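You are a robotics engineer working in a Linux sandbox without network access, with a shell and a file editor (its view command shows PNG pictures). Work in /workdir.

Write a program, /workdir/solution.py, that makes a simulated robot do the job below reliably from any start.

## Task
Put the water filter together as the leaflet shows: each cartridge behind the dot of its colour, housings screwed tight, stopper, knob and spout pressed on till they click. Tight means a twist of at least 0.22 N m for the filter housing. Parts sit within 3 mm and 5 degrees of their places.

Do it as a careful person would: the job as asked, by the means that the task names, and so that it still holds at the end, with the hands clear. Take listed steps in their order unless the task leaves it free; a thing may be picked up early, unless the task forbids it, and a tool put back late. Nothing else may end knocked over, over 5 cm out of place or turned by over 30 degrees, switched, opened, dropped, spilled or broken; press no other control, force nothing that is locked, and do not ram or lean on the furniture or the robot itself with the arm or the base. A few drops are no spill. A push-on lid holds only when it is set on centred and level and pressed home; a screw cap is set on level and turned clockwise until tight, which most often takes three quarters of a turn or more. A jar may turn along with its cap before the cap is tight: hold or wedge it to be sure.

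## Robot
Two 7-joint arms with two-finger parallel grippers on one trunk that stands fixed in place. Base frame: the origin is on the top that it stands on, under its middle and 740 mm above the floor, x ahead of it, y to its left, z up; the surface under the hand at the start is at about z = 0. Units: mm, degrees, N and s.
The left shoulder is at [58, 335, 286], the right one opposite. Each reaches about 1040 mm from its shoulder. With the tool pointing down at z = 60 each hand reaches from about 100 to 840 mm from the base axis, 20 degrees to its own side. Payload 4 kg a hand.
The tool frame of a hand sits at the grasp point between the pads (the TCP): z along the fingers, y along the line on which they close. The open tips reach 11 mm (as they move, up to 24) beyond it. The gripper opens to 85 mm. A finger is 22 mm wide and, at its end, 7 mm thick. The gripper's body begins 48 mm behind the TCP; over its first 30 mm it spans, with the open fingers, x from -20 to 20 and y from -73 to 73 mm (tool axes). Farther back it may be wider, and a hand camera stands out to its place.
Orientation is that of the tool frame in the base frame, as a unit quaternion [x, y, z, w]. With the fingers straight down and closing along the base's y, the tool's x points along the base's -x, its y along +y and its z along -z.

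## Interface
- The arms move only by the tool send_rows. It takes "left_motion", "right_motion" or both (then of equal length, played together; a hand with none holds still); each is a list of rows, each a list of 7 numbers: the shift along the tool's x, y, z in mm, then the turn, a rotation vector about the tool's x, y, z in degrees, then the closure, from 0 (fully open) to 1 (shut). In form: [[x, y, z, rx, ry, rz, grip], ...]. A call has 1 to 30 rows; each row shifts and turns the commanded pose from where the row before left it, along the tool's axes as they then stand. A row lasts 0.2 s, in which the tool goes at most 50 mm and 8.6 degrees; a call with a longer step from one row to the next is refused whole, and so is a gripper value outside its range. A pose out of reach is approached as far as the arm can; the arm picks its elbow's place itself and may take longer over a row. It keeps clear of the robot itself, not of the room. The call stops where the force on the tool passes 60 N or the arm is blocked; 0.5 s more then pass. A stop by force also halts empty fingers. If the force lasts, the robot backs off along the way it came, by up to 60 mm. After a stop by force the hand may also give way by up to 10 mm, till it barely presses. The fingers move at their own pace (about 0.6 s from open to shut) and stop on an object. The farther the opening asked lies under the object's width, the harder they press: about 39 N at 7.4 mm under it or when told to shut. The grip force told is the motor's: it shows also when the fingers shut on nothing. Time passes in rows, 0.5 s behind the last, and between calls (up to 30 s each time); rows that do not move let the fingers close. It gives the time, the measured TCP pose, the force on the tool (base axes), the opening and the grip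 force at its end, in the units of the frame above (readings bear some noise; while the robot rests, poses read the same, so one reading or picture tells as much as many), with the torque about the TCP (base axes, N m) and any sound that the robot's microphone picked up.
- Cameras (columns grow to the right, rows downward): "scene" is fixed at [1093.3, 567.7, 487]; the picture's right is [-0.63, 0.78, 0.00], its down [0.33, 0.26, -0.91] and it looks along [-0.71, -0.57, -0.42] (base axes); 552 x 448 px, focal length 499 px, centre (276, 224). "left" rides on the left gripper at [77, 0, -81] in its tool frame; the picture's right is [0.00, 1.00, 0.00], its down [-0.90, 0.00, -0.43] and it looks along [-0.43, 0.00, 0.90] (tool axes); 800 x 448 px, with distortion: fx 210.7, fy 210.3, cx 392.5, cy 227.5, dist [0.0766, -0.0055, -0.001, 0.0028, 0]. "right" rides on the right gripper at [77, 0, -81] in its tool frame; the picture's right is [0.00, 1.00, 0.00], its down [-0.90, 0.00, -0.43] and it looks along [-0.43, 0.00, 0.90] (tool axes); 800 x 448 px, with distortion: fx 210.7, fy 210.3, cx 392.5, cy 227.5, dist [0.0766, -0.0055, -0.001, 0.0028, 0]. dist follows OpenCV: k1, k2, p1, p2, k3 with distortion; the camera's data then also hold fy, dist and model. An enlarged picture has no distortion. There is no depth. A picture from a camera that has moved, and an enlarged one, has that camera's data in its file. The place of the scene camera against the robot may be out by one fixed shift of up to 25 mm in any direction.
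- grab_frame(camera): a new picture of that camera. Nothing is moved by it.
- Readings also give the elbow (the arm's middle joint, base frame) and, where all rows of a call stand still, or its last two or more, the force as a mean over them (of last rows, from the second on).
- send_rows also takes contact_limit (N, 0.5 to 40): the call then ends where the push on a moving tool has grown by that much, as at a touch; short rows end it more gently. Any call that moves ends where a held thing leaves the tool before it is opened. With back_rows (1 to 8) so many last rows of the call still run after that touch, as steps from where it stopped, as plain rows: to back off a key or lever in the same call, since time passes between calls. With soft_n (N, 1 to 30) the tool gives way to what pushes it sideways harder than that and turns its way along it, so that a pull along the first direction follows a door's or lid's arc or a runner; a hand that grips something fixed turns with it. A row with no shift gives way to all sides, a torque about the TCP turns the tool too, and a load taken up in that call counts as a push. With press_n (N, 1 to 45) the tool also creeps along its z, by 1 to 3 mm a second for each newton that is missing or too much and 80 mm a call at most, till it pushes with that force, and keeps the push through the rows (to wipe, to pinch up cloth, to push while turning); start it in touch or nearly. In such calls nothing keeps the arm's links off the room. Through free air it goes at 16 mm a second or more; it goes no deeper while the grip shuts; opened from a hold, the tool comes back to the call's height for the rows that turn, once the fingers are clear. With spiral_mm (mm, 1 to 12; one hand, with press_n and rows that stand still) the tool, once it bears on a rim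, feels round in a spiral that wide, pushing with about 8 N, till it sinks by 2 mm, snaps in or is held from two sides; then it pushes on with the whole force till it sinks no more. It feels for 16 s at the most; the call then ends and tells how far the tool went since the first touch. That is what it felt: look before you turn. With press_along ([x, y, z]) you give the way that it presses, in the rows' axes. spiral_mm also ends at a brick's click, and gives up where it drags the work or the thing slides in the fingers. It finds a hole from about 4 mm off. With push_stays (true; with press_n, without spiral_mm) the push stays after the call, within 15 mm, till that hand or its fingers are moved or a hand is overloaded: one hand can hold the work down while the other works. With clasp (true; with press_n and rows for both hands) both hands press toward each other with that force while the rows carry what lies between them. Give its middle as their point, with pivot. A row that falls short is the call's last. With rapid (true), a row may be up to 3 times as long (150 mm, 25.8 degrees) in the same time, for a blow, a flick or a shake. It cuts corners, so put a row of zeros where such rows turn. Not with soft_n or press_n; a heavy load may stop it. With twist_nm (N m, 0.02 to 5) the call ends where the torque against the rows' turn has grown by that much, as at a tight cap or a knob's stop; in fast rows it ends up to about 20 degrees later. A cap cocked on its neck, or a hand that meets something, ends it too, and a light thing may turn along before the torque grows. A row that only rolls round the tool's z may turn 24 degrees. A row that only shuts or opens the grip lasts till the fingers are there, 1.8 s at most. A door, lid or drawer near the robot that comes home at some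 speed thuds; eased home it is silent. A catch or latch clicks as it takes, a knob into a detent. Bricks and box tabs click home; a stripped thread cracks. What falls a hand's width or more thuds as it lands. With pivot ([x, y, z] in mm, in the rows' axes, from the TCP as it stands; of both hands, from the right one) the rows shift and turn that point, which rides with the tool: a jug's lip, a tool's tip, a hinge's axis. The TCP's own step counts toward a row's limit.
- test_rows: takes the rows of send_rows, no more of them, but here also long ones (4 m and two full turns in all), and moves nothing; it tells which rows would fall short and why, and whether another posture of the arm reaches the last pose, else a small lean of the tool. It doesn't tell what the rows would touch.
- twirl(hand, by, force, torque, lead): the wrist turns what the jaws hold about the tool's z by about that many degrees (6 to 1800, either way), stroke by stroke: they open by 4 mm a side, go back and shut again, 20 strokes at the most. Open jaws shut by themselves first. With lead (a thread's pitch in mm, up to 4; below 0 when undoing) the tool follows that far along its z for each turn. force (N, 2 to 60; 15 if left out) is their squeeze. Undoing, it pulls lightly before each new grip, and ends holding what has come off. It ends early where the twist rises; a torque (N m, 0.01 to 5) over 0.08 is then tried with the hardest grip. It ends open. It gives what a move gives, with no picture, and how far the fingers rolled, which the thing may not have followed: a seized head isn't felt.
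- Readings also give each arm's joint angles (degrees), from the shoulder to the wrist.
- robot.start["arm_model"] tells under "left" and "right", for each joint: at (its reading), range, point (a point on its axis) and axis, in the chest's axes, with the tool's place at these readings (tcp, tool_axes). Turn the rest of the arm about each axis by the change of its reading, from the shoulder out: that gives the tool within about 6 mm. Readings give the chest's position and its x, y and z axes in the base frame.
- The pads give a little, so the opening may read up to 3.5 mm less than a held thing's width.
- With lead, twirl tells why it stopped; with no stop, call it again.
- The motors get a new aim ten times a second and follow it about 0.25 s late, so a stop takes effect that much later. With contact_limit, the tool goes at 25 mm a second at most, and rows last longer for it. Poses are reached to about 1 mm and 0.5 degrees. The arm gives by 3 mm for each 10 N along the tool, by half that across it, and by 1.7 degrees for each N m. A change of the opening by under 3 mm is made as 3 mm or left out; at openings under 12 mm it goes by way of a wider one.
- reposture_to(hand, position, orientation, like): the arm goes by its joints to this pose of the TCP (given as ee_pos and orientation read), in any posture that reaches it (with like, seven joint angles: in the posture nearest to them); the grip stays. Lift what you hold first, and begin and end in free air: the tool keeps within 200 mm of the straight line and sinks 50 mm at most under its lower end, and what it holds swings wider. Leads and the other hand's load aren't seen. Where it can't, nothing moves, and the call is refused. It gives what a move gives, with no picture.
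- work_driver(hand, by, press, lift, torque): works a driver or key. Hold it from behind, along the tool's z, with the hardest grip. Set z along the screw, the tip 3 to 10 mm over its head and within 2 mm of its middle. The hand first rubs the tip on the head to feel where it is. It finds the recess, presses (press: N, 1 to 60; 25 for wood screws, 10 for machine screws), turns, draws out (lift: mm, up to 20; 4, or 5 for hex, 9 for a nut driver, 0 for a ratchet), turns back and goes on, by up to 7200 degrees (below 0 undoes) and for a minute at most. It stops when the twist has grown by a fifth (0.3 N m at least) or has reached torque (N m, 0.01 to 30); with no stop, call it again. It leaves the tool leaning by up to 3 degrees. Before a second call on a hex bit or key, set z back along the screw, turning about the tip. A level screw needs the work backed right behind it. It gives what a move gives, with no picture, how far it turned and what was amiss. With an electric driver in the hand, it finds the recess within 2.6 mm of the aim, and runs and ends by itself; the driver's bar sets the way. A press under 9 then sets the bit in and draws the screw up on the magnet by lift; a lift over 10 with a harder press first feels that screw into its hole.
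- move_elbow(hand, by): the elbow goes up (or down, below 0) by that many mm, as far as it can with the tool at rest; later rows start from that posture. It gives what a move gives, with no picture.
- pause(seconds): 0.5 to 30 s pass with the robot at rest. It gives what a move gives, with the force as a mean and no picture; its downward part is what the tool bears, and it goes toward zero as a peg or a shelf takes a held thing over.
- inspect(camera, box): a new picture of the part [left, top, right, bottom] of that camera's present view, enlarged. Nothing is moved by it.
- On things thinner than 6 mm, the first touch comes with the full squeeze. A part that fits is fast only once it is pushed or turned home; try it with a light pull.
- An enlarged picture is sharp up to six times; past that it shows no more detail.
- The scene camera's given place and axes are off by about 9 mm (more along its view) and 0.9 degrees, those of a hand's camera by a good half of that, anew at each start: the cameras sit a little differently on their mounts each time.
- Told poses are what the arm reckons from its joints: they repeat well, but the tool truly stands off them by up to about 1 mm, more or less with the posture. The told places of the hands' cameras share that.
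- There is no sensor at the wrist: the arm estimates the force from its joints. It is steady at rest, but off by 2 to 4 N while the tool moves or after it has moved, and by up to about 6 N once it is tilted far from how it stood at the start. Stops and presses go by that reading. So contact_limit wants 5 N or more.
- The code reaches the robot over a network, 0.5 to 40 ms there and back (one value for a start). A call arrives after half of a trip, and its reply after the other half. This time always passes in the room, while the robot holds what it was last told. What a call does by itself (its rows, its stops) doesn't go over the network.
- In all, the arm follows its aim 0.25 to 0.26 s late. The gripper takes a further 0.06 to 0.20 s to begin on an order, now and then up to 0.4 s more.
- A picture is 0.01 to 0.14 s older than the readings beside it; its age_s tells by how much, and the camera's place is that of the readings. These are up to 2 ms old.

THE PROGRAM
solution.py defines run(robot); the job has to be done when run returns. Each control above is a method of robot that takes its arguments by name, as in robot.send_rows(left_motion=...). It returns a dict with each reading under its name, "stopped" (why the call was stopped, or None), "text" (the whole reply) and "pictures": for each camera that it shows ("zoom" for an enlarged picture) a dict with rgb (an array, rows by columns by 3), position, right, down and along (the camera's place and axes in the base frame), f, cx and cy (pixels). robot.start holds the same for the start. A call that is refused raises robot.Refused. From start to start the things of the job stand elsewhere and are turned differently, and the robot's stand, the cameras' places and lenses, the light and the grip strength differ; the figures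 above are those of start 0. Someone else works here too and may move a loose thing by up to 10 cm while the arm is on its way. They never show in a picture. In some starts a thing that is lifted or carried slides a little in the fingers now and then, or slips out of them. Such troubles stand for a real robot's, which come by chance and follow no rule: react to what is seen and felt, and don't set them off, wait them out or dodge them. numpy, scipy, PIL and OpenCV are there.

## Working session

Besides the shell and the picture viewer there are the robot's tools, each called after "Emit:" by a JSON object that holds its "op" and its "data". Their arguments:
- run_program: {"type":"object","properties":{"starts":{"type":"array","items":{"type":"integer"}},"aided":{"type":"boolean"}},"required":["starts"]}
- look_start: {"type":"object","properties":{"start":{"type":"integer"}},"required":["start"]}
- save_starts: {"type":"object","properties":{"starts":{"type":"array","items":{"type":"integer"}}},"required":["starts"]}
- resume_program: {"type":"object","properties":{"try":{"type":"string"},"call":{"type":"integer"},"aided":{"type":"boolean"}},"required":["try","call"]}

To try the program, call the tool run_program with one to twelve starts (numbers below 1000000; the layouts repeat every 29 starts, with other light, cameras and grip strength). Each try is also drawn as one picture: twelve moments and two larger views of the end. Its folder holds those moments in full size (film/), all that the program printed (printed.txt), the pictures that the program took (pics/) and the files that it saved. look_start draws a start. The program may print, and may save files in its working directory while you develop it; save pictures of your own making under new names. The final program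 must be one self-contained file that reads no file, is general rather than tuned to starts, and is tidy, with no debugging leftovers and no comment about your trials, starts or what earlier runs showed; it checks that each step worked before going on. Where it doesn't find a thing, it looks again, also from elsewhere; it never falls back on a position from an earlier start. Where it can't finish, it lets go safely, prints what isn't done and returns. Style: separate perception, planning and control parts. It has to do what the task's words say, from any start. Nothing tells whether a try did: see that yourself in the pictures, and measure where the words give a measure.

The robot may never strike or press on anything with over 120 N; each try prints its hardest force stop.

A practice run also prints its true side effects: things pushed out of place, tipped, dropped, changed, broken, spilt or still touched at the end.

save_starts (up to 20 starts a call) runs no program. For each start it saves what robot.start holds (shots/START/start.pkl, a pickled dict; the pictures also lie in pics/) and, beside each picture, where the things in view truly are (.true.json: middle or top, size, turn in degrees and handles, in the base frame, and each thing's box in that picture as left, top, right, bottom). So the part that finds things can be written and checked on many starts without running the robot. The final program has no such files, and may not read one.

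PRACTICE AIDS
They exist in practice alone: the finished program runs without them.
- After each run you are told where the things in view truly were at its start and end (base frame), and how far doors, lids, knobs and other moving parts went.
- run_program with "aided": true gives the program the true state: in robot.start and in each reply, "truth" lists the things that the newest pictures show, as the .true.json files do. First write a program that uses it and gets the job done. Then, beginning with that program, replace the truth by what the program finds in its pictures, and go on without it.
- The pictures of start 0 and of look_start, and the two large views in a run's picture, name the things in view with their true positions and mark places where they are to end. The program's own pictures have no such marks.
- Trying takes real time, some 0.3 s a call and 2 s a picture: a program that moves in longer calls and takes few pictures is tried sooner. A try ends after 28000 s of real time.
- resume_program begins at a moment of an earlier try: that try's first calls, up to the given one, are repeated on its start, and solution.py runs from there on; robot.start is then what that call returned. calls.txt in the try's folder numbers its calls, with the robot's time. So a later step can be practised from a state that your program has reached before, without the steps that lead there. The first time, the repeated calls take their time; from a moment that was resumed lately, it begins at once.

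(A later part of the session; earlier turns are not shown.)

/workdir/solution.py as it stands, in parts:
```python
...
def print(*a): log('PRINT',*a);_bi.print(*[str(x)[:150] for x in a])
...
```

```bash
cd /workdir && cat src/00_head.py src/40_control.py src/41_looking.py
```

```text
"""Assembles the water filter: knob and stopper, rings, cartridges, housings, spout.

The file has four parts: geometry helpers, perception, planning and control;
the job at the end strings them together. Units are mm, degrees and N.
"""
import heapq
import math
from collections import Counter
from dataclasses import dataclass, field, replace
from functools import cached_property
from itertools import chain, permutations, product

import cv2
import numpy as np
from scipy.ndimage import gaussian_filter1d, maximum_filter
from scipy.optimize import least_squares
from scipy.sparse.csgraph import dijkstra
from scipy.spatial.transform import Rotation

# ======================================================================
# Geometry helpers
# ======================================================================

EX, EY, EZ = np.eye(3)
HANDS = ("left", "right")


def other_hand(hand):
    return HANDS[1 - HANDS.index(hand)]


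def unit(v):
    v = np.asarray(v, float)
    return v / np.maximum(np.linalg.norm(v, axis=-1, keepdims=True), 1e-9)


def turn(axis, degrees):
    """Rotation matrix about an axis."""
    return Rotation.from_rotvec(unit(axis) * degrees, degrees=True).as_matrix()


def rotvec(matrix):
    return Rotation.from_matrix(matrix).as_rotvec(degrees=True)


def from_rotvec(vector):
    return Rotation.from_rotvec(vector, degrees=True).as_matrix()


def heading(v):
    return np.degrees(np.arctan2(v[1], v[0]))


def angle_between(a, b):
    return np.degrees(np.arccos(np.clip(unit(a) @ unit(b), -1, 1)))


def align(a, b):
    """Smallest rotation that takes direction a to direction b."""
    axis = np.cross(a, b)
    if np.linalg.norm(axis) < 1e-9:
        axis = np.cross(a, EX if abs(unit(a)[0]) < 0.9 else EY)
    return turn(axis, angle_between(a, b))


@dataclass
class Pose:
    p: np.ndarray
    R: np.ndarray = field(default_factory=lambda: np.eye(3))

    def __post_init__(self):
        self.p = np.asarray(self.p, float)

    def __matmul__(self, other):
        return Pose(self.p + self.R @ other.p, self.R @ other.R)

    def inv(self):
        return Pose(-self.R.T @ self.p, self.R.T)

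    def apply(self, points):
        return np.asarray(points, float) @ self.R.T + self.p

    def local(self, points):
        return (np.asarray(points, float) - self.p) @ self.R

    def shifted(self, by):
        return Pose(self.p + by, self.R)

    def turned(self, rotation, about):
        """The pose after a rotation about a point, both given in the outer frame."""
        return Pose(about + rotation @ (self.p - about), rotation @ self.R)

    def raised(self, by):
        return self.shifted(EZ * by)

    def backed(self, by):
        """The pose drawn back along its own z."""
        return self.shifted(-self.z * by)

    def toward(self, other, share):
        return Pose(self.p + share * (other.p - self.p),
                    self.R @ from_rotvec(share * rotvec(self.R.T @ other.R)))

    def gap(self, other):
        """Distance and angle to another pose."""
        return np.linalg.norm(other.p - self.p), np.linalg.norm(rotvec(self.R.T @ other.R))

    @property
    def z(self):
        return self.R[:, 2]


def tool_down(yaw, pitch=0.0, roll=0.0):
    """Tool orientation, fingers down; pitch leans it about the closing line, roll across it."""
    return turn(EZ, yaw) @ np.diag([-1.0, 1.0, -1.0]) @ turn(EX, roll) @ turn(EY, pitch)


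def flat_pose(x, y, yaw, z=0.0):
    return Pose([x, y, z], turn(EZ, yaw))


def circle(radius, count):
    angles = np.arange(count) * 2 * np.pi / count
    return radius * np.c_[np.cos(angles), np.sin(angles), np.zeros(count)]


@dataclass
class Solid:
    """A box, or a cylinder along its own z that may be bored through, given by half sizes."""
    pose: Pose
    half: tuple
    round: bool = False
    bore: float = -np.inf

    def placed(self, pose):
        return replace(self, pose=pose @ self.pose)

    def distance(self, points):
        local = np.abs(self.pose.local(points))
        x, y, z = local[..., 0], local[..., 1], local[..., 2]
        if self.round:
            radius = np.hypot(x, y)
            gaps = np.maximum(radius - self.half[0], self.bore - radius), z - self.half[2]
        else:
            gaps = x - self.half[0], y - self.half[1], z - self.half[2]
        return np.sqrt(sum(np.maximum(gap, 0) ** 2 for gap in gaps)) + np.minimum(np.maximum.reduce(gaps), 0)


def rod(a, b, radius, bore=-np.inf):
    a, b = np.asarray(a, float), np.asarray(b, float)
    return Solid(Pose((a + b) / 2, align(EZ, b - a)), (radius, radius, np.linalg.norm(b - a) / 2), True, bore)


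def clearance(solids, centres, radii, enough=60.0):
    """Least distance of each set of spheres from the solids, told up to `enough`."""
    least = np.full(centres.shape[:-2], enough)
    flat = centres.reshape(-1, 3)
    middles = np.array([solid.pose.p for solid in solids]).reshape(-1, 3)
    away = np.linalg.norm(middles - middles.clip(flat.min(0), flat.max(0)), axis=1) - np.max(radii)
    for solid, gap in zip(solids, away):
        if gap < math.hypot(*solid.half) + enough:
            least = np.minimum(least, (solid.distance(centres) - radii).min(-1))
    return least



# ======================================================================
# Control: the robot's arms, grippers and cameras
# ======================================================================

class Trouble(Exception):
    """A step did not go as planned."""


class Hopeless(Exception):
    """The job cannot be finished."""


class Rig:
    """Thin layer over the robot's calls that keeps its latest readings."""

    def __init__(self, robot):
        self.robot, self.state, self.clicks = robot, robot.start, 0
        chest = Pose(self.state["chest position"], np.array(self.state["chest axes"]).T)
        self.arms = {hand: Arm(self.state["arm_model"][hand], chest) for hand in HANDS}
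        self.closure = {hand: 0.0 for hand in HANDS}
        self.calibrations = {hand: Calibration(self.arms[hand]) for hand in HANDS}
        shots = {hand: self.shot(hand, self.state["pictures"][hand]) for hand in HANDS}
        self.lenses = {hand: self.calibrations[hand].view(shots[hand]) for hand in HANDS}
        self.mounts = {hand: shots[hand].tool.inv() @ shots[hand].camera for hand in HANDS}

    def call(self, name, **arguments):
        """Makes a call that moves; tells why it stopped, if it did."""
        try:
            self.state = getattr(self.robot, name)(**arguments)
        except self.robot.Refused as refusal:
            raise Trouble(f"the robot refused {name}: {refusal}") from refusal
        self.clicks += any(sound in str(self.state.get("heard")) for sound in ("snap", "click"))
        return self.state["stopped"]

    def told_pose(self, hand):
        return Pose(self.state[hand + "_ee_pos"], Rotation.from_quat(self.state[hand + "_orientation"]).as_matrix())

    def pose(self, hand):
        return self.calibrations[hand].correction(self.joints()[hand]) @ self.told_pose(hand)

    def joints(self):
        return {hand: np.array(self.state[hand + "_joint angles"], float) for hand in HANDS}

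    def width(self, hand):
        return float(np.clip(self.state[hand + "_gripper_width"], 0, FULL_OPENING))

    def rows(self, hand, steps, **options):
        """Plays steps of six numbers in the tool frame, keeping the grip."""
        rows = [[*map(float, step), self.closure[hand]] for step in steps]
        for first in range(0, len(rows), 30):
            if self.call("send_rows", **{hand + "_motion": rows[first:first + 30]}, **options):
                return self.state["stopped"]
        return None

    def line(self, hand, target, stride=30.0, **options):
        """Straight move of the tool, at most `stride` mm a row."""
        start = self.pose(hand)
        distance, angle = start.gap(target)
        count = int(max(1, np.ceil(distance / stride), np.ceil(angle / 6)))
        poses = [start.toward(target, i / count) for i in range(count + 1)]
        steps = [a.inv() @ b for a, b in zip(poses, poses[1:])]
        return self.rows(hand, [[*step.p, *rotvec(step.R)] for step in steps], **options)

    def roll(self, hand, degrees):
        count = int(np.ceil(abs(degrees) / 20))
        return self.rows(hand, [[0, 0, 0, 0, 0, degrees / count]] * count) if count else None

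    def rest(self, hand, count=1, **options):
        return self.rows(hand, [np.zeros(6)] * count, **options)

    def push(self, hand, force, **options):
        """Presses straight down with a force."""
        return self.rest(hand, 3, press_n=force, press_along=(-self.pose(hand).R[2]).tolist(), **options)

    def set_opening(self, hand, opening):
        self.closure[hand] = float(np.clip(1 - opening / FULL_OPENING, 0, 1))
        return self.rest(hand)

    def twirl(self, hand, **arguments):
        stopped = self.call("twirl", hand=hand, **arguments)
        self.closure[hand] = 1 - self.width(hand) / FULL_OPENING
        return stopped

    def swing(self, hand, goal):
        """Move by the joints to a posture, in pieces that the robot plays without detours."""
        arm, now = self.arms[hand], self.joints()[hand]
        path = arm.forward(np.linspace(now, goal, 11))[2]
        bows = np.linalg.norm(path - np.linspace(path[0], path[-1], 11), axis=1).max()
        if bows < 120 and path[:, 2].min() > path[[0, -1], 2].min() - 30:
            pose = arm.pose(goal)
            try:
                return self.call("reposture_to", hand=hand, position=pose.p.tolist(),
                                 orientation=Rotation.from_matrix(pose.R).as_quat().tolist(), like=goal.tolist())
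            except Trouble:
                if np.abs(goal - now).max() < 12:
                    raise
        return self.swing(hand, (now + goal) / 2) or self.swing(hand, goal)

    def camera(self, hand, tool):
        return tool @ self.mounts[hand] @ self.calibrations[hand].offset

    def shot(self, hand, picture):
        return Shot(picture, hand, self.told_pose(hand), self.joints()[hand], self.width(hand))

    def wide_shot(self, hand):
        return self.shot(hand, self.robot.grab_frame(camera=hand)["pictures"][hand])

    def close_shot(self, hand, points, margin):
        """Enlarged picture that holds the points and a margin about them."""
        lens, around = self.lenses[hand], points[:, None] + margin * np.vstack([np.eye(3), -np.eye(3)])
        pixels = lens.project(around.reshape(-1, 3), self.camera(hand, self.pose(hand)))
        low, high = np.maximum(pixels.min(0), 0), np.minimum(pixels.max(0), lens.size)
        if (high - low).min() < 12:
            return self.wide_shot(hand)
        box = [int(v) for v in (*low, *high)]
        return self.shot(hand, self.robot.inspect(camera=hand, box=box)["pictures"]["zoom"])

    def wide_view(self, hand):
        return self.calibrations[hand].view(self.wide_shot(hand))

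    def close_view(self, hand, points, margin=12.0):
        return self.calibrations[hand].view(self.close_shot(hand, points, margin))


# ======================================================================
# Control: moving about and looking
# ======================================================================

# Looks at the base's marks: place along the base, the camera's distance from it, the tool's pitch.
MARK_LOOKS = ((0, 390, 0), (0, 390, 0), (-60, 280, 20), (60, 300, -15), (30, 270, 0), (-30, 320, 25))


class Scout:
    """Moves one arm at a time through free air, the other parked, and keeps the scene up to date."""

    def __init__(self, robot):
        self.rig, self.scene, self.hand, self.unseen = Rig(robot), None, None, []

    @property
    def tool(self):
        return self.rig.pose(self.hand)

    def planner(self, hand=None, without=None):
        """A planner for a hand, with the other one where it will be while this one works."""
        hand, joints, solids = hand or self.hand, self.rig.joints(), self.scene.solids(without) + self.unseen
        if hand != self.hand:
            joints[self.hand] = Planner(self.rig.arms, joints, self.hand, solids).parking()
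        return Planner(self.rig.arms, joints, hand, solids)

    def travel(self, posture, spheres=None, without=None):
        spheres = hand_spheres(self.rig.width(self.hand)) if spheres is None else spheres
        for _ in range(4):
            route = self.planner(without=without).route(posture, spheres, patience=6)
            if route is None:
                break
            for waypoint in route:
                stopped = self.rig.swing(self.hand, waypoint)
                if stopped:
                    raise Trouble(stopped)
                if waypoint is not route[-1] and np.abs(self.rig.joints()[self.hand] - waypoint).max() > 8:
                    break
            else:
                return
        raise Trouble(f"no clear way for the {self.hand} arm")

    def park(self):
        self.travel(self.planner().parking())

    def use(self, hand):
        if hand != self.hand:
            self.park()
            self.hand = hand

    def viewpoints(self, hand, point, distance, used_yaws=(), apart=120, pitches=(0, 20, -15)):
        """Tool poses from which a hand's camera looks at a point, turned well away from some yaws."""
        focus = self.rig.mounts[hand].apply(EZ * distance)
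        turns = [tool_down(yaw, pitch) for yaw in range(0, 360, 20) for pitch in pitches
                 if all(abs((yaw - used + 180) % 360 - 180) >= apart for used in used_yaws)]
        tools = [Pose(point - R @ focus, R) for R in turns]
        return [tool for tool in tools if tool.p[2] > 170]

    def go_look(self, tools):
        """Takes the hand, opened, to the easiest of some poses; tells whether it got there."""
        found = tools and self.planner().best_view(tools)
        if not found:
            return False
        try:
            self.travel(found[0], hand_spheres(FULL_OPENING))
        except Trouble as trouble:
            print("Could not look from there:", trouble)
            return False
        self.rig.set_opening(self.hand, FULL_OPENING)
        return True

    def vantages(self, point, distance, count):
        """Takes a camera to look at a point from `count` sides, the other hand's where need be; yields the hand."""
        yaws = []
        for hand in (self.hand, other_hand(self.hand)):
            while len(yaws) < count:
                tools = (self.viewpoints(hand, point, distance, yaws)
                         or self.viewpoints(hand, point, distance + 50, yaws))
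                if not tools or not self.planner(hand).best_view(tools):
                    break
                self.use(hand)
                if not self.go_look(tools):
                    break
                yaws.append(heading(-self.tool.R[:, 0]))
                yield hand

    def look_at(self, point, distance, count):
        return [self.rig.wide_view(hand) for hand in self.vantages(point, distance, count)]

    def find_base(self):
        """Finds the base roughly, lifting the hands for a wider view if need be."""
        base = find_base(list(self.rig.lenses.values()))
        for _ in range(2):
            if base is None:
                for hand in HANDS:
                    self.rig.line(hand, self.rig.pose(hand).shifted([-30, 0, 70]), contact_limit=15)
                base = find_base([self.rig.wide_view(hand) for hand in HANDS])
        if base is None:
            raise Trouble("the filter's base is nowhere to be seen")
        return base

    def look_about(self):
        """Takes close shots of the base's marks from all sides and wide shots of the table; returns both lists."""
        base, rig, hand, close, wide, yaws = self.scene.base, self.rig, self.hand, [], [], []
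        marks = np.array([[*mark, DECK] for mark, _ in MARKS])
        rims = base.apply(marks[:, None] + circle(15, 4))

        def shows_marks(tool):
            return replace(rig.lenses[hand], pose=rig.camera(hand, tool)).sees(rims).all(1).sum() >= 4

        for x, distance, pitch in MARK_LOOKS:
            for apart in (120, 55, 25, 0):
                tools = self.viewpoints(hand, base.apply([x, -40, DECK]), distance, yaws, apart, [pitch])
                if self.go_look([tool for tool in tools if shows_marks(tool)]):
                    yaws.append(heading(-self.tool.R[:, 0]))
                    close.append(rig.close_shot(hand, base.apply(marks), 65))
                    wide += [rig.wide_shot(hand)] if distance > 350 else []
                    break
        for x in (-300, 300):
            if self.go_look(self.viewpoints(hand, base.apply([x, -60, 0]), 400)):
                wide.append(rig.wide_shot(hand))
        return close, wide

    def calibrate(self):
        """Measures the base's pose and the errors of arms and cameras; returns wide views of the table."""
        rig, scene, close, wide = self.rig, self.scene, [], []
        for hand in HANDS:
            self.use(hand)
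            for shots, more in zip((close, wide), self.look_about()):
                shots += more
        for search in (True, True, False):
            scene.base, rig.calibrations, seen = adjust(close, scene.base, rig.calibrations, search)
        if min(seen.values()) < 10:
            raise Trouble("the base's marks are not to be made out")
        for hand, calibration in rig.calibrations.items():
            views = [calibration.view(shot) for shot in wide if shot.hand == hand]
            calibration.gains = white_balance(views, scene.base)
        return [rig.calibrations[shot.hand].view(shot) for shot in wide]

    def get_to_know(self):
        """Finds the base and all things; returns the colours of the dots."""
        scene = self.scene = Scene(self.find_base())
        leaflet_room = Solid(scene.base @ Pose([50, 250, 135]), (320, 170, 135))
        self.unseen = [leaflet_room, Solid(Pose(EZ * 70), (2000, 2000, 70))]
        self.hand = "right"
        views = self.calibrate()
        scene.survey(views)
        if not all(thing.pose for thing in scene.things):
            scene.survey(views + self.look_everywhere())
        self.unseen = [] if scene.of_kind(LEAFLET)[0].pose else [leaflet_room]
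        return read_dots(views, scene.base)

    def look_everywhere(self):
        return [view for x, y in ((-330, 0), (-200, -200), (0, 0), (120, -200), (330, -30))
                for view in self.look_at(self.scene.base.apply([x, y, 0]), 350, 1)]

    def sightings(self, thing, near):
        """Yields what close looks make of each place where a lost part may be, first about a point, then anywhere."""
        scene, views = self.scene, []
        for area in (scene.around(near, 179), TABLE_AREA):
            views += self.look_everywhere() if area is TABLE_AREA else self.look_at(near * [1, 1, 0], 340, 2)
            scene.review(views)
            for rivals in scene.guesses(thing, views, area)[:3] if views else []:
                points = np.vstack([rival.pose.apply(thing.kind.hull) for rival in rivals[:4]])
                close = [self.rig.close_view(hand, points) for hand in self.vantages(rivals[0].middle, 290, 2)]
                if close:
                    yield identify(rivals, close, scene.solids())

    def seek(self, thing, near):
        """Finds a part that is not where it was."""
        best, merit = None, 0.75 * PRESENT
        for _ in range(3):
            for sighting in self.sightings(thing, near):
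                if sighting.quality > PRESENT + 0.05 and self.scene.merit(thing, sighting) > merit:
                    best, merit = sighting, self.scene.merit(thing, sighting)
                if merit > GOOD:
                    break
            if best:
                thing.pose, thing.examined = best.pose, True
                return
            self.use(other_hand(self.hand))
        raise Hopeless(f"a {thing.kind.name} is nowhere to be seen")

    def study(self, thing, views=()):
        """Refits a resting thing in a new close picture, along with earlier ones; returns it, or None if it's gone."""
        kind, hiders = thing.kind, self.scene.solids(thing)
        view = self.rig.close_view(self.hand, thing.pose.apply(kind.hull))
        pose, quality = fit_closely(kind, [view], thing.pose, *freedom(kind, thing.pose, 2.5), hiders)
        if quality < (PRESENT if views or thing.examined else GOOD):
            return None
        if views and np.linalg.norm(pose.apply(kind.middle) - thing.middle) < 4:
            pose, _ = fit_closely(kind, [*views, view], pose, *freedom(kind, pose, 2.0), hiders)
        thing.pose = pose
        return view

    def sits_home(self, thing, seat, least):
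        """Whether a new picture shows a thing at its final place on a seat."""
        kind = thing.kind
        view = self.rig.close_view(self.hand, seat.home.apply(kind.hull))
        pose, quality = fit_closely(kind, [view], seat.home, [0.6, 0.6, 3, 1, 1, 0 if kind.round else 3], np.eye(3),
                                    self.scene.solids(thing))
        distance, angle = seat.home.gap(pose)
        return quality > least and distance < (6 if kind is RING else 3.5) and angle < 4.5
```

```bash
cd /workdir && cat src/42_handling.py src/50_job.py
```

```text
# ======================================================================
# Control: picking, placing and fastening
# ======================================================================

TOUCH = 8.0                             # N, ends a guarded move
PRESS_FORCES = (18, 24, 30, 37, 45)     # N, tried in turn till a part clicks
TIGHT = 0.45                            # N m, twice what a housing needs
THREAD_PITCH = 3.0


@dataclass
class Hold:
    """A thing in the hand: its pose in the tool frame, and where it was taken from."""
    thing: Thing
    grip: Grip
    pose: Pose
    source: Pose

    @property
    def shifted(self):
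        """Whether the thing has slid or tilted too far to be turned by this grip."""
        distance, angle = self.pose.gap(self.grip.pose.inv())
        return distance > 7 or angle > 1.5


class Fitter(Scout):
    """Handles the parts."""

    def __init__(self, robot):
        super().__init__(robot)
        self.hold, self.last_seen = None, {}

    def move(self, target, stride=30.0, **options):
        stopped = self.rig.line(self.hand, target, stride, **options)
        self.check_hold()
        if stopped and "contact_limit" not in options:
            raise Trouble(stopped)
        return stopped

    def lose(self, thing, point, why):
        thing.pose, thing.examined, self.last_seen[thing] = None, False, point
        raise Trouble(f"the {thing.kind.name} {why}")

    def check_hold(self):
        hold = self.hold
        if hold and self.rig.width(self.hand) < max(hold.grip.width - 8, 3):
            self.hold = None
            self.lose(hold.thing, self.tool.p, "slipped out of the fingers")

    def back_off(self):
        """Takes the empty hand into free air, and well up where a lost part may be near it."""
        tool, spheres, planner = self.tool, hand_spheres(self.rig.width(self.hand)), self.planner()
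        unsure = tool.p[2] < 210 and not all(thing.pose for thing in self.last_seen)
        if unsure or planner.hand_clearance([tool], spheres)[0] < FREE_AIR:
            way = planner.way_out(tool, spheres, [-tool.z, EZ], 70 if unsure else 30)
            self.move(tool.shifted(way[0] if way else -70 * tool.z), 5, contact_limit=20)

    def reach_for(self, thing, pick):
        """Brings the open fingers about a thing, looking from afar and from near."""
        rig, hand, grip = self.rig, self.hand, pick.grip
        thing.pose = pick.source
        rig.set_opening(hand, grip.opening)
        self.travel(pick.posture)
        rig.rest(hand)
        if self.scene.review([rig.wide_view(hand)], thing):
            raise Trouble("something has been moved")
        views = [self.confirm(thing, [], 7)]
        aim = thing.pose @ grip.pose
        self.move(aim.shifted(pick.approach))
        for back in (24, 8, 0):
            if self.move(aim.backed(back), 4, contact_limit=TOUCH) and self.tool.gap(aim)[0] > 2.5:
                self.lose(thing, thing.middle, "was met by the fingers too early")
        self.confirm(thing, views, 4)
        aim = thing.pose @ grip.pose
        if self.tool.gap(aim)[0] > 1.5:
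            self.move(aim, 2, contact_limit=TOUCH)

    def confirm(self, thing, views, tolerance):
        """Takes a close look at a thing that is about to be gripped, and returns that view."""
        before = thing.middle
        view = self.study(thing, views)
        if view is None:
            self.lose(thing, before, "is not where it was")
        if np.linalg.norm(thing.middle - before) > tolerance:
            raise Trouble(f"the {thing.kind.name} is a little off where it was")
        return view

    def straddle(self, ring, grip):
        """Brings the fingertips well down about a ring's thin wall, edging it over a gap if there is one near."""
        shove = plan_shove(self.planner(without=ring), ring.pose, grip)
        self.move((ring.pose @ grip.pose).backed(-1.6), 1.5)
        self.rig.set_opening(self.hand, RING_OPENING)
        if shove is not None and shove.any():
            ring.pose = ring.pose.shifted(shove)
            self.move(self.tool.shifted(shove), 2)
        self.move((ring.pose @ grip.pose).backed(-RING_SINK), 1, contact_limit=6)

    def take(self, thing, pick):
        rig, hand, grip = self.rig, self.hand, pick.grip
        self.reach_for(thing, pick)
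        if thing.kind is RING:
            self.straddle(thing, grip)
        rig.set_opening(hand, 0)
        rig.rest(hand)
        if abs(rig.width(hand) - grip.width + 0.5) > 3.5:
            rig.set_opening(hand, grip.opening)
            self.lose(thing, thing.middle, "is not between the fingers as it should be")
        residual = (self.tool.inv() @ thing.pose @ grip.pose).p * [1, 0, 1]
        self.hold = Hold(thing, grip, grip.pose.inv().shifted(residual), thing.pose)
        if thing.origin is None:
            thing.origin = thing.middle

    def lift(self, pick):
        """Lifts the held thing clear; tells whether it came, which a part that is fast does not."""
        start = self.tool
        if self.move(start.shifted(unit(pick.lift) * 14), 1.5, contact_limit=TOUCH):
            self.move(start)
            return False
        self.move(start.shifted(pick.lift), 20)
        return True

    def study_hold(self, freely):
        """Measures how far the held thing has slid and, `freely` or where it seems to have moved, how it leans."""
        hold, tool, kind = self.hold, self.tool, self.hold.thing.kind
        prior, across = tool @ hold.pose, tool.R[:, 1]
        view = self.rig.close_view(self.hand, prior.apply(kind.hull), 16)
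        axes = np.c_[unit(np.cross(across, prior.z)), across, prior.z]
        if kind is RING:
            spreads = [[1.0, 1.0, 0.15, 0.2, 0.2, 0], [2.0, 2.0, 1.0, 3.0, 5.0, 0]]
        else:
            spreads = [[0.12, 0.12, slide, 0.08, 0.08, 0.08] for slide in (1.5, 6)] + [[2.5, 0.3, 4, 0.4, 3, 0.5]]
        best, least = prior, PRESENT
        for spread in spreads:
            if spread is spreads[-1] and not freely and least > GOOD + 0.04 and best.gap(prior)[0] < 2.5:
                break
            pose, quality = fit_closely(kind, [view], prior, spread, axes)
            if quality > least:
                best, least = pose, quality + 0.04
        hold.pose = tool.inv() @ best

    def carry(self, targets):
        """Brings the held thing over the easiest of the targets."""
        hold, kind = self.hold, self.hold.thing.kind
        planner = self.planner(without=hold.thing)
        placement = plan_placement(planner, self.scene.thing_solids(hold.thing), kind, hold.grip, targets, planner.now)
        if placement is None:
            raise Trouble(f"no way to set the {kind.name} down there")
        try:
            self.travel(placement.posture, laden(kind, hold.pose, hold.grip.width), hold.thing)
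        finally:
            self.check_hold()
        self.move((placement.target @ hold.pose.inv()).shifted(placement.hover))
        return placement

    def lower(self, placement, first_touch, tolerance):
        """Lowers the held thing till it bears on something, feeling for the opening if it stops on a rim.

        `first_touch` tells how far above its target it may first meet anything, `tolerance` how far it may stay.
        """
        hold, kind, rig = self.hold, self.hold.thing.kind, self.rig
        for attempt in range(3):
            self.study_hold(freely=attempt > 0)
            aim = placement.target @ hold.pose.inv()

            def height():
                return self.tool.p[2] - aim.p[2]

            self.move(aim.shifted(placement.hover))
            stages = [first_touch + 20, first_touch + 6] + ([18, 8] if first_touch > 30 else [])
            stages += [max(0, -hold.pose.local(EZ * fingertip(0))[2]) if kind is RING else -5]
            for stage in stages:
                if self.move(aim.raised(min(stage, placement.hover[2])), 2 if stage is stages[-1] else 5,
                             contact_limit=TOUCH):
                    break
            if first_touch > 5 and 1.5 < height() < 20:
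                rig.push(self.hand, 10, soft_n=3)
            if first_touch > 5 and tolerance < height() < 20:
                rig.push(self.hand, 10, spiral_mm=5)
            self.check_hold()
            if height() < tolerance:
                return
            self.move(self.tool.raised(placement.hover[2] - height()), 15)
        raise Trouble(f"the {kind.name} does not go down into its place")

    def let_go(self, pose, retreat):
        """Releases the held thing, which is at a pose, and draws back."""
        hold, self.hold = self.hold, None
        hold.thing.pose = pose
        if self.rig.width(self.hand) < hold.grip.release - 3:
            self.rig.set_opening(self.hand, hold.grip.release)
        start = self.tool
        self.move(start.shifted(unit(retreat) * 12), 4)
        self.move(start.shifted(retreat), 20)

    def set_down(self, targets):
        placement = self.carry(targets)
        self.lower(placement, 0, 8 if abs(placement.target.z[2]) > 0.9 else 30)
        self.let_go(placement.target, placement.retreat)

    def nudge(self, thing, shifts):
        """Pushes a thing that cannot be gripped where it lies by one of the shifts; it then has to be looked for."""
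        hands = self.hand, other_hand(self.hand)
        plans = ((hand, plan_push(self.planner(hand, thing), thing, shifts)) for hand in hands)
        hand, plan = next(((hand, plan) for hand, plan in plans if plan), (None, None))
        if not plan:
            self.lose(thing, thing.middle, "can be neither gripped nor pushed")
        posture, start, stroke = plan
        self.use(hand)
        self.rig.set_opening(hand, 0)
        self.travel(posture)
        if not (self.move(start.raised(12), 5, contact_limit=TOUCH) or self.move(start, 2, contact_limit=TOUCH)):
            self.move(start.shifted(stroke), 2, contact_limit=TOUCH)
            self.move(self.tool.shifted(-3 * unit(stroke)), 2)
        self.lose(thing, thing.middle + stroke, "had to be pushed")

    def press_home(self):
        """Pushes down ever harder; tells whether something clicked."""
        before = self.rig.clicks
        for force in PRESS_FORCES:
            self.rig.push(self.hand, force, soft_n=3)
            if self.rig.clicks > before:
                return True
        return False

    def press_from_above(self, thing, seat):
        """Presses a loose part home with the shut fingertips; tells whether it clicked."""
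        top = seat.loose.apply(EZ * (thing.kind.hull[:, 2].max() + fingertip(0)))
        planner = self.planner(without=thing)
        tools = [Pose(top, R) for R in [tool_down(yaw) for yaw in range(0, 360, 15)]]
        options = [(planner.posture([tool.raised(50), tool]), tool) for tool, room
                   in zip(tools, planner.hand_clearance(tools, hand_spheres(0))) if room > 8]
        options = [(*found, tool) for found, tool in options if found]
        if not options:
            raise Trouble(f"no way to press on the {thing.kind.name}")
        _, posture, tool = min(options, key=lambda option: option[0])
        self.rig.set_opening(self.hand, 0)
        self.travel(posture)
        self.move(tool.raised(10), 20)
        before = self.rig.clicks
        self.move(tool.raised(-4), 2, contact_limit=TOUCH)
        clicked = self.rig.clicks > before or self.press_home()
        self.move(tool.raised(70), 15)
        self.rig.set_opening(self.hand, FULL_OPENING)
        return clicked

    def screw_tight(self):
        """Turns the held housing till the twist is high enough; tells whether it got there."""
        rig, hand = self.rig, self.hand
        for by in (1000, 400):
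            stopped = rig.twirl(hand, by=by, force=40, torque=TIGHT, lead=THREAD_PITCH)
            if stopped:
                break
        roll = rig.joints()[hand][6]
        rig.roll(hand, (roll.clip(-140, 140) - roll) * rig.arms[hand].signs[6])
        return "torque" in str(stopped)

    def put_away(self):
        """Sets whatever the hand holds down safely and takes the hand into free air."""
        if self.hold:
            hold, scene = self.hold, self.scene
            way = self.planner(without=hold.thing).way_out(
                self.tool, laden(hold.thing.kind, hold.pose, hold.grip.width), [EZ], 0)
            self.move(self.tool.shifted(way[0] if way else EZ * 100), 3, contact_limit=15)
            spots = [Pose(spot) @ resting(hold.thing.kind, hold.source.R)
                     for spot in spare_spots(scene, hold.thing, self.tool.p)]
            for targets in [[hold.source]] + [[pose.turned(turn(EZ, yaw), pose.p) for yaw in range(0, 360, 30)]
                                              for pose in spots]:
                try:
                    if self.hold:
                        self.set_down(targets)
                except Trouble as trouble:
                    print("Could not put it there:", trouble)
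        if self.hold:
            self.move(self.tool.raised(-self.tool.p[2]), 3, contact_limit=TOUCH)
            self.let_go(self.tool @ self.hold.pose, -70 * self.tool.z)
        self.back_off()


# ======================================================================
# The job
# ======================================================================

ATTEMPTS = 24
ARM_CHANGE, SETBACK = 9.0, 12.0     # what a plan costs more with the other arm, and with a grip that has failed
FASTENED = (KNOB, STOPPER, HOUSING, SPOUT)


class Assembler(Fitter):
    """Fills the base's seats in the leaflet's order."""

    def __init__(self, robot):
        super().__init__(robot)
        self.steps, self.setbacks, self.trying = [], Counter(), None

    def plan(self, thing, options, goals):
        def surcharge(hand, grip):
            return ARM_CHANGE * (hand != self.hand) + SETBACK * self.setbacks[thing, hand, grip]

        planners = {hand: self.planner(hand, thing) for hand in (self.hand, other_hand(self.hand))}
        return plan_transfer(planners, surcharge, self.scene.thing_solids(thing), thing, options, goals)

    def plan_mounting(self, thing, seat):
        """A transfer to the seat; a housing is taken by its top, the spout from above or else by its collar."""
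        options = GRIPS[thing.kind]
        if thing.kind is SPOUT:
            by_collar = [grip for grip in options if grip.width > 15]
            return (self.plan(thing, [grip for grip in options if grip.upright], [[seat.loose]])
                    or not seat.holds(thing) and self.plan(thing, by_collar, [[seat.loose], spins(seat.loose)]))
        if thing.kind is HOUSING:
            options = [grip for grip in options if grip.pose.z[2] < -0.85]
        return self.plan(thing, options, [spins(seat.loose)])

    def plan_regrip(self, thing, seat):
        """A transfer to a spare spot, if possible to a pose from which the thing can then be brought to its seat."""
        def handy(targets):
            present, thing.pose = thing.pose, targets[0]
            onward = self.plan_mounting(thing, seat)
            thing.pose = present
            return onward

        spots = spare_spots(self.scene, thing, thing.middle * [1, 1, 0])
        upright = [spins(Pose(spot)) for spot in spots if thing.kind not in (STOPPER, SPOUT)]
        flat = laid_flat(thing, spots, seat.attempts)
        choices = chain([list(filter(handy, upright))], ([way] for way in filter(handy, flat)), [upright, flat])
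        return next(filter(None, (self.plan(thing, GRIPS[thing.kind], goals) for goals in choices if goals)), None)

    def advance(self, seat):
        """Takes a step toward filling a seat: finds a lost part, tightens one, brings one, or lays one handier."""
        things = [thing for thing in self.scene.of_kind(seat.kind) if not thing.mounted]
        for thing in things:
            if not thing.pose:
                self.seek(thing, self.last_seen.get(thing, self.scene.base.p))
                return self.audit()
        things.sort(key=lambda thing: np.linalg.norm(thing.middle - seat.home.apply(thing.kind.middle))
                    + 1000 * (abs(thing.pose.z[2]) < 0.9 and thing.kind is not RING))
        if seat.kind is HOUSING and seat.holds(things[0]):
            return self.tighten(things[0], seat)
        if seat.kind not in FASTENED and seat.holds(things[0]):
            return seat.fill(things[0])
        off_centre = (seat.home.p - things[0].middle) * [1, 1, 0]
        if seat.kind is RING and np.linalg.norm(off_centre) < 19:
            return self.nudge(things[0], [off_centre + unit(off_centre)])
        for thing in things:
            plan = self.plan_mounting(thing, seat)
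            if plan:
                return self.mount(thing, seat, *plan)
        for thing in things:
            plan = self.plan_regrip(thing, seat)
            if plan:
                return self.regrip(thing, *plan)
        thing = things[0]
        spots = spare_spots(self.scene, thing, thing.middle * [1, 1, 0])
        toward_spots = [40 * unit((spot - thing.middle) * [1, 1, 0]) for spot in spots]
        return self.nudge(thing, roomier_shifts(self.scene.solids(thing)[1:], thing) + toward_spots)

    def seize(self, thing, hand, pick):
        self.trying = thing, hand, pick.grip
        self.use(hand)
        self.take(thing, pick)

    def regrip(self, thing, hand, pick, targets):
        self.seize(thing, hand, pick)
        if not self.lift(pick):
            self.let_go(thing.pose, pick.approach)
            raise Trouble(f"the {thing.kind.name} is caught on something")
        self.set_down(targets)
        thing.pose = thing.pose.raised(-thing.pose.apply(thing.kind.hull)[:, 2].min())

    def mount(self, thing, seat, hand, pick, targets):
        """Brings a thing to its seat and fastens it, unless that takes another grip."""
        kind, seated = thing.kind, seat.holds(thing)
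        self.seize(thing, hand, pick)
        if not self.lift(pick):
            self.let_go(thing.pose, pick.approach)
            if not seated:
                raise Trouble(f"the {kind.name} is caught on something")
            return self.approve(thing, seat, True)
        placement, clicks = self.carry(targets), self.rig.clicks
        self.lower(placement, seat.mouth.p[2] - seat.loose.p[2], 8 if kind is RING else 3.2)
        fast = self.rig.clicks > clicks
        if (kind in (HOUSING, SPOUT) and not pick.grip.upright) or (kind is HOUSING and self.hold.shifted):
            return self.let_go(placement.target, placement.retreat)
        if kind is HOUSING:
            fast = self.screw_tight()
        elif kind is SPOUT:
            fast = fast or self.press_home()
        self.let_go(placement.target, placement.retreat)
        if kind in (KNOB, STOPPER):
            fast = fast or self.press_from_above(thing, seat)
        return self.approve(thing, seat, fast)

    def tighten(self, thing, seat):
        """Grips a housing that stands on its seat from above and screws it down."""
        plan = self.plan(thing, [grip for grip in GRIPS[HOUSING] if grip.upright], None)
        if not plan:
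            raise Trouble("no way to turn the housing")
        hand, pick, _ = plan
        self.seize(thing, hand, pick)
        fast = self.screw_tight()
        self.let_go(thing.pose, pick.approach)
        self.approve(thing, seat, fast)

    def approve(self, thing, seat, fast):
        """Counts a seat as filled if the part is seen in its place and, where it has to be, is fast."""
        if not self.sits_home(thing, seat, PRESENT if thing.kind in FASTENED else GOOD):
            self.lose(thing, seat.home.p, "does not sit in its place")
        if not fast and thing.kind in FASTENED:
            raise Trouble(f"the {thing.kind.name} is not fast yet")
        seat.fill(thing)

    def audit(self):
        """Checks that the rings and cartridges, which are not fastened, still sit where nothing covers them yet."""
        seats = [seat for step, covers in zip(self.steps[1:3], self.steps[2:4]) for seat, cover in zip(step, covers)
                 if seat.part and not cover.part]
        if seats and self.go_look(self.viewpoints(self.hand, self.scene.base.apply([-25, 15, DECK]), 330)):
            view = self.rig.wide_view(self.hand)
            for seat in seats:
                if self.scene.in_sight(view, seat.part) and not self.sits_home(seat.part, seat, PRESENT):
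                    print(f"The {seat.name} has left its place.")
                    self.last_seen[seat.part] = seat.home.p
                    seat.part.pose, seat.part.mounted, seat.part = None, False, None

    def open_seats(self):
        """The empty seats of the first step that has any."""
        return next(filter(None, ([seat for seat in step if not seat.part] for step in self.steps)), [])

    def next_seat(self):
        """An open seat on which a loose part waits, else the one that has been tried least."""
        def taken(seat):
            return any(thing.pose and seat.holds(thing) for thing in self.scene.of_kind(seat.kind))

        return min(self.open_seats(), key=lambda seat: seat.attempts - 3 * taken(seat))

    def assemble(self):
        dots = self.get_to_know()
        self.steps = leaflet_steps(self.scene.base, dots)
        self.fill_seats()

    def fill_seats(self):
        while self.open_seats():
            step, seat, self.trying = self.open_seats(), self.next_seat(), None
            if seat.attempts >= ATTEMPTS:
                raise Hopeless(f"gave up on the {seat.name}")
            seat.attempts += 1
            try:
                self.advance(seat)
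            except Trouble as trouble:
                print(f"{seat.name}: {trouble}")
                self.setbacks[self.trying] += 1
                self.put_away()
            if all(other.part for other in step):
                self.audit()

    def leave(self):
        """Lets go of everything and takes the hands clear."""
        if self.hand:
            self.put_away()
            self.park()


def run(robot):
    assembler = Assembler(robot)
    for stage in (assembler.assemble, assembler.leave):
        try:
            stage()
        except Exception as trouble:
            print("Stopped:", trouble)
    undone = [seat.name for step in assembler.steps for seat in step if not seat.part]
    if not assembler.steps:
        print("Not done: nothing is mounted.")
    else:
        print("Not done: " + ", ".join(undone) + "." if undone else "The filter is put together.")
```

```bash
cd /workdir && cp -r src bak/src_08 && cat src/[0-9]*.py > solution.py && python3 -c "import ast;ast.parse(open('solution.py').read())" && python3 -m pyflakes solution.py 2>&1 | head; grep -nE "open\(|imwrite|np\.load|pickle|truth|TODO|debug" solution.py; wc solution.py; md5sum solution.py; python3 -c "
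import sys; sys.path.insert(0,'.')
import solution; print('ok')"
```

```text
python3.13: No module named pyflakes
  2345  13357 113623 solution.py
7f03451acd0c4718310f631e3dc94649  solution.py
ok
```

Emit:
{"op": "run_program", "data": {"starts": [207,208,209,210,211]}}

```text
start 207: the program ran to its end; ended at 1037 s after 521 calls; force stops 0; side effects: none; picture: runs/045_start207/film.png
truly, at the start (base frame, mm): sealing ring middle [764.0, 103.0, 19.0], turned 156.0 degrees; white cartridge middle [718.0, -42.0, 44.0], turned 176.0 degrees; sealing ring middle [693.0, 134.0, 19.0], turned 156.0 degrees; black cartridge middle [745.0, -129.0, 44.0], turned -174.0 degrees; sealing ring middle [621.0, 165.0, 19.0], turned 156.0 degrees; orange cartridge middle [844.0, -145.0, 44.0], turned -27.0 degrees; filter housing middle [238.0, 25.0, 27.0], turned -155.0 degrees; filter housing middle [240.0, -58.0, 27.0], turned 53.0 degrees; filter housing middle [73.0, -127.0, 27.0], turned 174.0 degrees; filter spout middle [323.0, 117.0, 73.0], turned 162.0 degrees; drain stopper middle [406.0, 90.0, 25.0], turned 162.0 degrees; tap knob middle [495.0, 91.0, 11.0], turned 8.0 degrees; small block middle [373.0, 101.0, 11.0], turned 162.0 degrees; filter leaflet middle [519.0, -301.0, 133.0], turned 179.0 degrees; ribbed board middle [693.0, 134.0, 9.0], turned 156.0 degrees
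truly, at the end (base frame, mm): sealing ring middle [434.0, -50.0, 32.0], turned 129.0 degrees; white cartridge middle [615.0, -50.0, 88.0], turned 161.0 degrees; black cartridge middle [525.0, -50.0, 88.0], turned 171.0 degrees; orange cartridge middle [435.0, -50.0, 88.0], turned 2.0 degrees; filter housing middle [615.0, -50.0, 96.0], turned -76.0 degrees; filter housing middle [525.0, -50.0, 96.0], turned -50.0 degrees; filter housing middle [435.0, -50.0, 96.0], turned -35.0 degrees; filter spout middle [348.0, -63.0, 81.0], turned 180.0 degrees; drain stopper middle [570.0, 8.0, 34.0], turned 147.0 degrees; tap knob middle [365.0, 1.0, 41.0], turned 8.0 degrees
The filter is put together.

start 208: the program ran to its end; ended at 992 s after 492 calls; force stops 0; side effects: none; picture: runs/045_start208/film.png
truly, at the start (base frame, mm): sealing ring middle [185.0, 353.0, 19.0], turned -91.0 degrees; white cartridge middle [279.0, 323.0, 44.0], turned -88.0 degrees; sealing ring middle [183.0, 275.0, 19.0], turned -91.0 degrees; black cartridge middle [355.0, 338.0, 44.0], turned 167.0 degrees; sealing ring middle [181.0, 197.0, 19.0], turned -91.0 degrees; orange cartridge middle [406.0, 394.0, 44.0], turned -10.0 degrees; filter housing middle [224.0, -179.0, 62.0], turned -67.0 degrees; filter housing middle [365.0, -139.0, 27.0], turned -128.0 degrees; filter housing middle [322.0, -291.0, 27.0], turned 97.0 degrees; filter spout middle [105.0, -72.0, 73.0], turned -113.0 degrees; drain stopper middle [139.0, 8.0, 25.0], turned -113.0 degrees; tap knob middle [221.0, 70.0, 11.0], turned 122.0 degrees; filter leaflet middle [545.0, -20.0, 133.0], turned -89.0 degrees; small block middle [126.0, -24.0, 11.0], turned -113.0 degrees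; ribbed board middle [183.0, 275.0, 9.0], turned -91.0 degrees
truly, at the end (base frame, mm): sealing ring middle [350.0, 34.0, 32.0], turned -120.0 degrees; white cartridge middle [350.0, 215.0, 88.0], turned -103.0 degrees; sealing ring middle [350.0, 124.0, 32.0], turned -126.0 degrees; black cartridge middle [350.0, 125.0, 88.0], turned 153.0 degrees; orange cartridge middle [351.0, 35.0, 88.0], turned -115.0 degrees; filter housing middle [350.0, 215.0, 96.0], turned -9.0 degrees; filter housing middle [350.0, 35.0, 96.0], turned 70.0 degrees; filter housing middle [350.0, 125.0, 96.0], turned 147.0 degrees; filter spout middle [363.0, -52.0, 81.0], turned -90.0 degrees; drain stopper middle [292.0, 170.0, 34.0], turned -144.0 degrees; tap knob middle [299.0, -35.0, 41.0], turned 93.0 degrees
The filter is put together.

start 209: the program ran to its end; ended at 1216 s after 590 calls; force stops 0; side effects: none; picture: runs/045_start209/film.png
truly, at the start (base frame, mm): sealing ring middle [662.0, 182.0, 19.0], turned 161.0 degrees; white cartridge middle [726.0, 44.0, 44.0], turned 178.0 degrees; sealing ring middle [588.0, 208.0, 19.0], turned 161.0 degrees; black cartridge middle [742.0, -72.0, 44.0], turned -155.0 degrees; sealing ring middle [515.0, 234.0, 19.0], turned 161.0 degrees; orange cartridge middle [823.0, 53.0, 44.0], turned -161.0 degrees; filter housing middle [206.0, 33.0, 62.0], turned 153.0 degrees; filter housing middle [236.0, -80.0, 62.0], turned 167.0 degrees; filter housing middle [103.0, -29.0, 27.0], turned -98.0 degrees; filter spout middle [317.0, 182.0, 73.0], turned 157.0 degrees; drain stopper middle [397.0, 149.0, 25.0], turned 157.0 degrees; tap knob middle [361.0, 72.0, 11.0], turned 71.0 degrees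; filter leaflet middle [443.0, -254.0, 133.0], turned -173.0 degrees; small block middle [365.0, 162.0, 11.0], turned 157.0 degrees; ribbed board middle [588.0, 208.0, 9.0], turned 161.0 degrees
truly, at the end (base frame, mm): sealing ring middle [615.0, -49.0, 32.0], turned 153.0 degrees; white cartridge middle [615.0, -50.0, 88.0], turned 163.0 degrees; sealing ring middle [524.0, -50.0, 32.0], turned 137.0 degrees; black cartridge middle [525.0, -50.0, 88.0], turned -170.0 degrees; sealing ring middle [434.0, -49.0, 32.0], turned 119.0 degrees; orange cartridge middle [436.0, -50.0, 88.0], turned 105.0 degrees; filter housing middle [435.0, -50.0, 96.0], turned -158.0 degrees; filter housing middle [615.0, -50.0, 96.0], turned 132.0 degrees; filter housing middle [525.0, -50.0, 96.0], turned -140.0 degrees; filter spout middle [348.0, -63.0, 81.0], turned 180.0 degrees; drain stopper middle [570.0, 8.0, 34.0], turned 127.0 degrees; tap knob middle [365.0, 1.0, 41.0], turned 70.0 degrees
housing behind the black dot: the housing slipped out of the fingers
spout: the spout is not where it was
spout: the spout is a little off where it was
The filter is put together.

start 210: the program ran to its end; ended at 1114 s after 617 calls; force stops 0; side effects: none; picture: runs/045_start210/film.png
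truly, at the start (base frame, mm): sealing ring middle [753.0, 165.0, 19.0], turned -161.0 degrees; white cartridge middle [758.0, 4.0, 44.0], turned -139.0 degrees; sealing ring middle [679.0, 140.0, 19.0], turned -161.0 degrees; black cartridge middle [723.0, -78.0, 44.0], turned -164.0 degrees; sealing ring middle [605.0, 114.0, 19.0], turned -161.0 degrees; orange cartridge middle [908.0, -32.0, 44.0], turned -109.0 degrees; filter housing middle [228.0, 115.0, 62.0], turned 165.0 degrees; filter housing middle [263.0, 25.0, 62.0], turned -161.0 degrees; filter housing middle [214.0, -72.0, 62.0], turned 179.0 degrees; filter spout middle [348.0, 196.0, 73.0], turned 162.0 degrees; drain stopper middle [431.0, 168.0, 25.0], turned 162.0 degrees; tap knob middle [474.0, 81.0, 11.0], turned 12.0 degrees; filter leaflet middle [483.0, -257.0, 133.0], turned 169.0 degrees; small block middle [398.0, 179.0, 11.0], turned 162.0 degrees; ribbed board middle [679.0, 140.0, 9.0], turned -161.0 degrees
truly, at the end (base frame, mm): sealing ring middle [525.0, -50.0, 32.0], turned -178.0 degrees; white cartridge middle [615.0, -49.0, 88.0], turned -148.0 degrees; sealing ring middle [435.0, -51.0, 32.0], turned 142.0 degrees; black cartridge middle [525.0, -50.0, 88.0], turned 89.0 degrees; sealing ring middle [616.0, -50.0, 32.0], turned 160.0 degrees; orange cartridge middle [436.0, -50.0, 88.0], turned -79.0 degrees; filter housing middle [435.0, -50.0, 96.0], turned 111.0 degrees; filter housing middle [615.0, -50.0, 96.0], turned 138.0 degrees; filter housing middle [525.0, -50.0, 96.0], turned 145.0 degrees; filter spout middle [348.0, -63.0, 81.0], turned -179.0 degrees; drain stopper middle [570.0, 8.0, 34.0], turned 132.0 degrees; tap knob middle [365.0, 1.0,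 41.0], turned 12.0 degrees
ring behind the black dot: the ring does not go down into its place
Could not put it there: the ring does not go down into its place
Could not put it there: the ring does not go down into its place
Could not put it there: no way to set the ring down there
Could not put it there: no way to set the ring down there
Could not put it there: no way to set the ring down there
Could not put it there: the ring does not go down into its place
ring behind the orange dot: the ring is a little off where it was
ring behind the orange dot: the ring slipped out of the fingers
black cartridge: the black cartridge slipped out of the fingers
The filter is put together.

start 211: the program ran to its end; ended at 1036 s after 515 calls; force stops 0; side effects: none; picture: runs/045_start211/film.png
truly, at the start (base frame, mm): sealing ring middle [709.0, 148.0, 19.0], turned 176.0 degrees; white cartridge middle [788.0, -49.0, 44.0], turned 177.0 degrees; sealing ring middle [632.0, 153.0, 19.0], turned 176.0 degrees; black cartridge middle [714.0, -59.0, 44.0], turned -171.0 degrees; sealing ring middle [554.0, 159.0, 19.0], turned 176.0 degrees; orange cartridge middle [733.0, -119.0, 44.0], turned 152.0 degrees; filter housing middle [274.0, 7.0, 62.0], turned 171.0 degrees; filter housing middle [292.0, -111.0, 62.0], turned -175.0 degrees; filter housing middle [147.0, -68.0, 27.0], turned -118.0 degrees; filter spout middle [318.0, 129.0, 73.0], turned 173.0 degrees; drain stopper middle [405.0, 117.0, 25.0], turned 173.0 degrees; tap knob middle [476.0, 63.0, 11.0], turned -175.0 degrees; small block middle [370.0, 122.0, 11.0], turned 173.0 degrees; filter leaflet middle [505.0, -287.0, 133.0], turned 173.0 degrees; ribbed board middle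 [632.0, 153.0, 9.0], turned 176.0 degrees
truly, at the end (base frame, mm): sealing ring middle [435.0, -50.0, 32.0], turned 164.0 degrees; white cartridge middle [615.0, -50.0, 88.0], turned 177.0 degrees; sealing ring middle [616.0, -50.0, 32.0], turned -180.0 degrees; black cartridge middle [525.0, -50.0, 88.0], turned -158.0 degrees; sealing ring middle [525.0, -51.0, 32.0], turned 164.0 degrees; orange cartridge middle [435.0, -50.0, 88.0], turned 166.0 degrees; filter housing middle [525.0, -50.0, 96.0], turned 137.0 degrees; filter housing middle [615.0, -50.0, 96.0], turned 166.0 degrees; filter housing middle [435.0, -50.0, 96.0], turned -35.0 degrees; filter spout middle [348.0, -63.0, 81.0], turned -180.0 degrees; drain stopper middle [570.0, 8.0, 34.0], turned 145.0 degrees; tap knob middle [365.0, 1.0, 41.0], turned -176.0 degrees
spout: the spout slipped out of the fingers
The filter is put together.
```

```bash
cd /workdir && ls runs/045_start210 runs/045_start210/film; ls runs/045_start210/pics | wc -l; head -c 600 runs/045_start210/calls.txt; echo; wc runs/045_start210/calls.txt; cat runs/045_start210/printed.txt
```

```text
runs/045_start210:
calls.txt
film
film.png
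pics
printed.txt
solution.py

runs/045_start210/film:
00_0s.png
01_44s.png
02_80s.png
03_148s.png
04_185s.png
05_236s.png
06_310s.png
07_383s.png
08_479s.png
09_593s.png
10_785s.png
11_1114s.png
258
1 4.5 s reposture_to
2 7.6 s reposture_to
3 8.3 s send_rows
4 8.3 s inspect
5 8.4 s grab_frame
6 18.9 s reposture_to
7 19.6 s send_rows
8 19.6 s inspect
9 19.6 s grab_frame
10 22.9 s reposture_to
11 23.6 s send_rows
12 23.6 s inspect
13 30.1 s reposture_to
14 30.8 s send_rows
15 30.8 s inspect
16 32.8 s reposture_to
17 33.5 s send_rows
18 33.5 s inspect
19 43.6 s reposture_to
20 44.3 s send_rows
21 44.4 s inspect
22 48.3 s reposture_to
23 49.0 s send_rows
24 49.1 s grab_frame
25 52.5 s reposture_to
26 53.2 s send_rows
27 53.2 s grab_frame
28 55.5 s reposture_to
29 57.8 s reposture_to
30 60.6 s
  616  2464 13549 runs/045_start210/calls.txt
ring behind the black dot: the ring does not go down into its place
Could not put it there: the ring does not go down into its place
Could not put it there: the ring does not go down into its place
Could not put it there: no way to set the ring down there
Could not put it there: no way to set the ring down there
Could not put it there: no way to set the ring down there
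Could not put it there: the ring does not go down into its place
ring behind the orange dot: the ring is a little off where it was
ring behind the orange dot: the ring slipped out of the fingers
black cartridge: the black cartridge slipped out of the fingers
The filter is put together.
```

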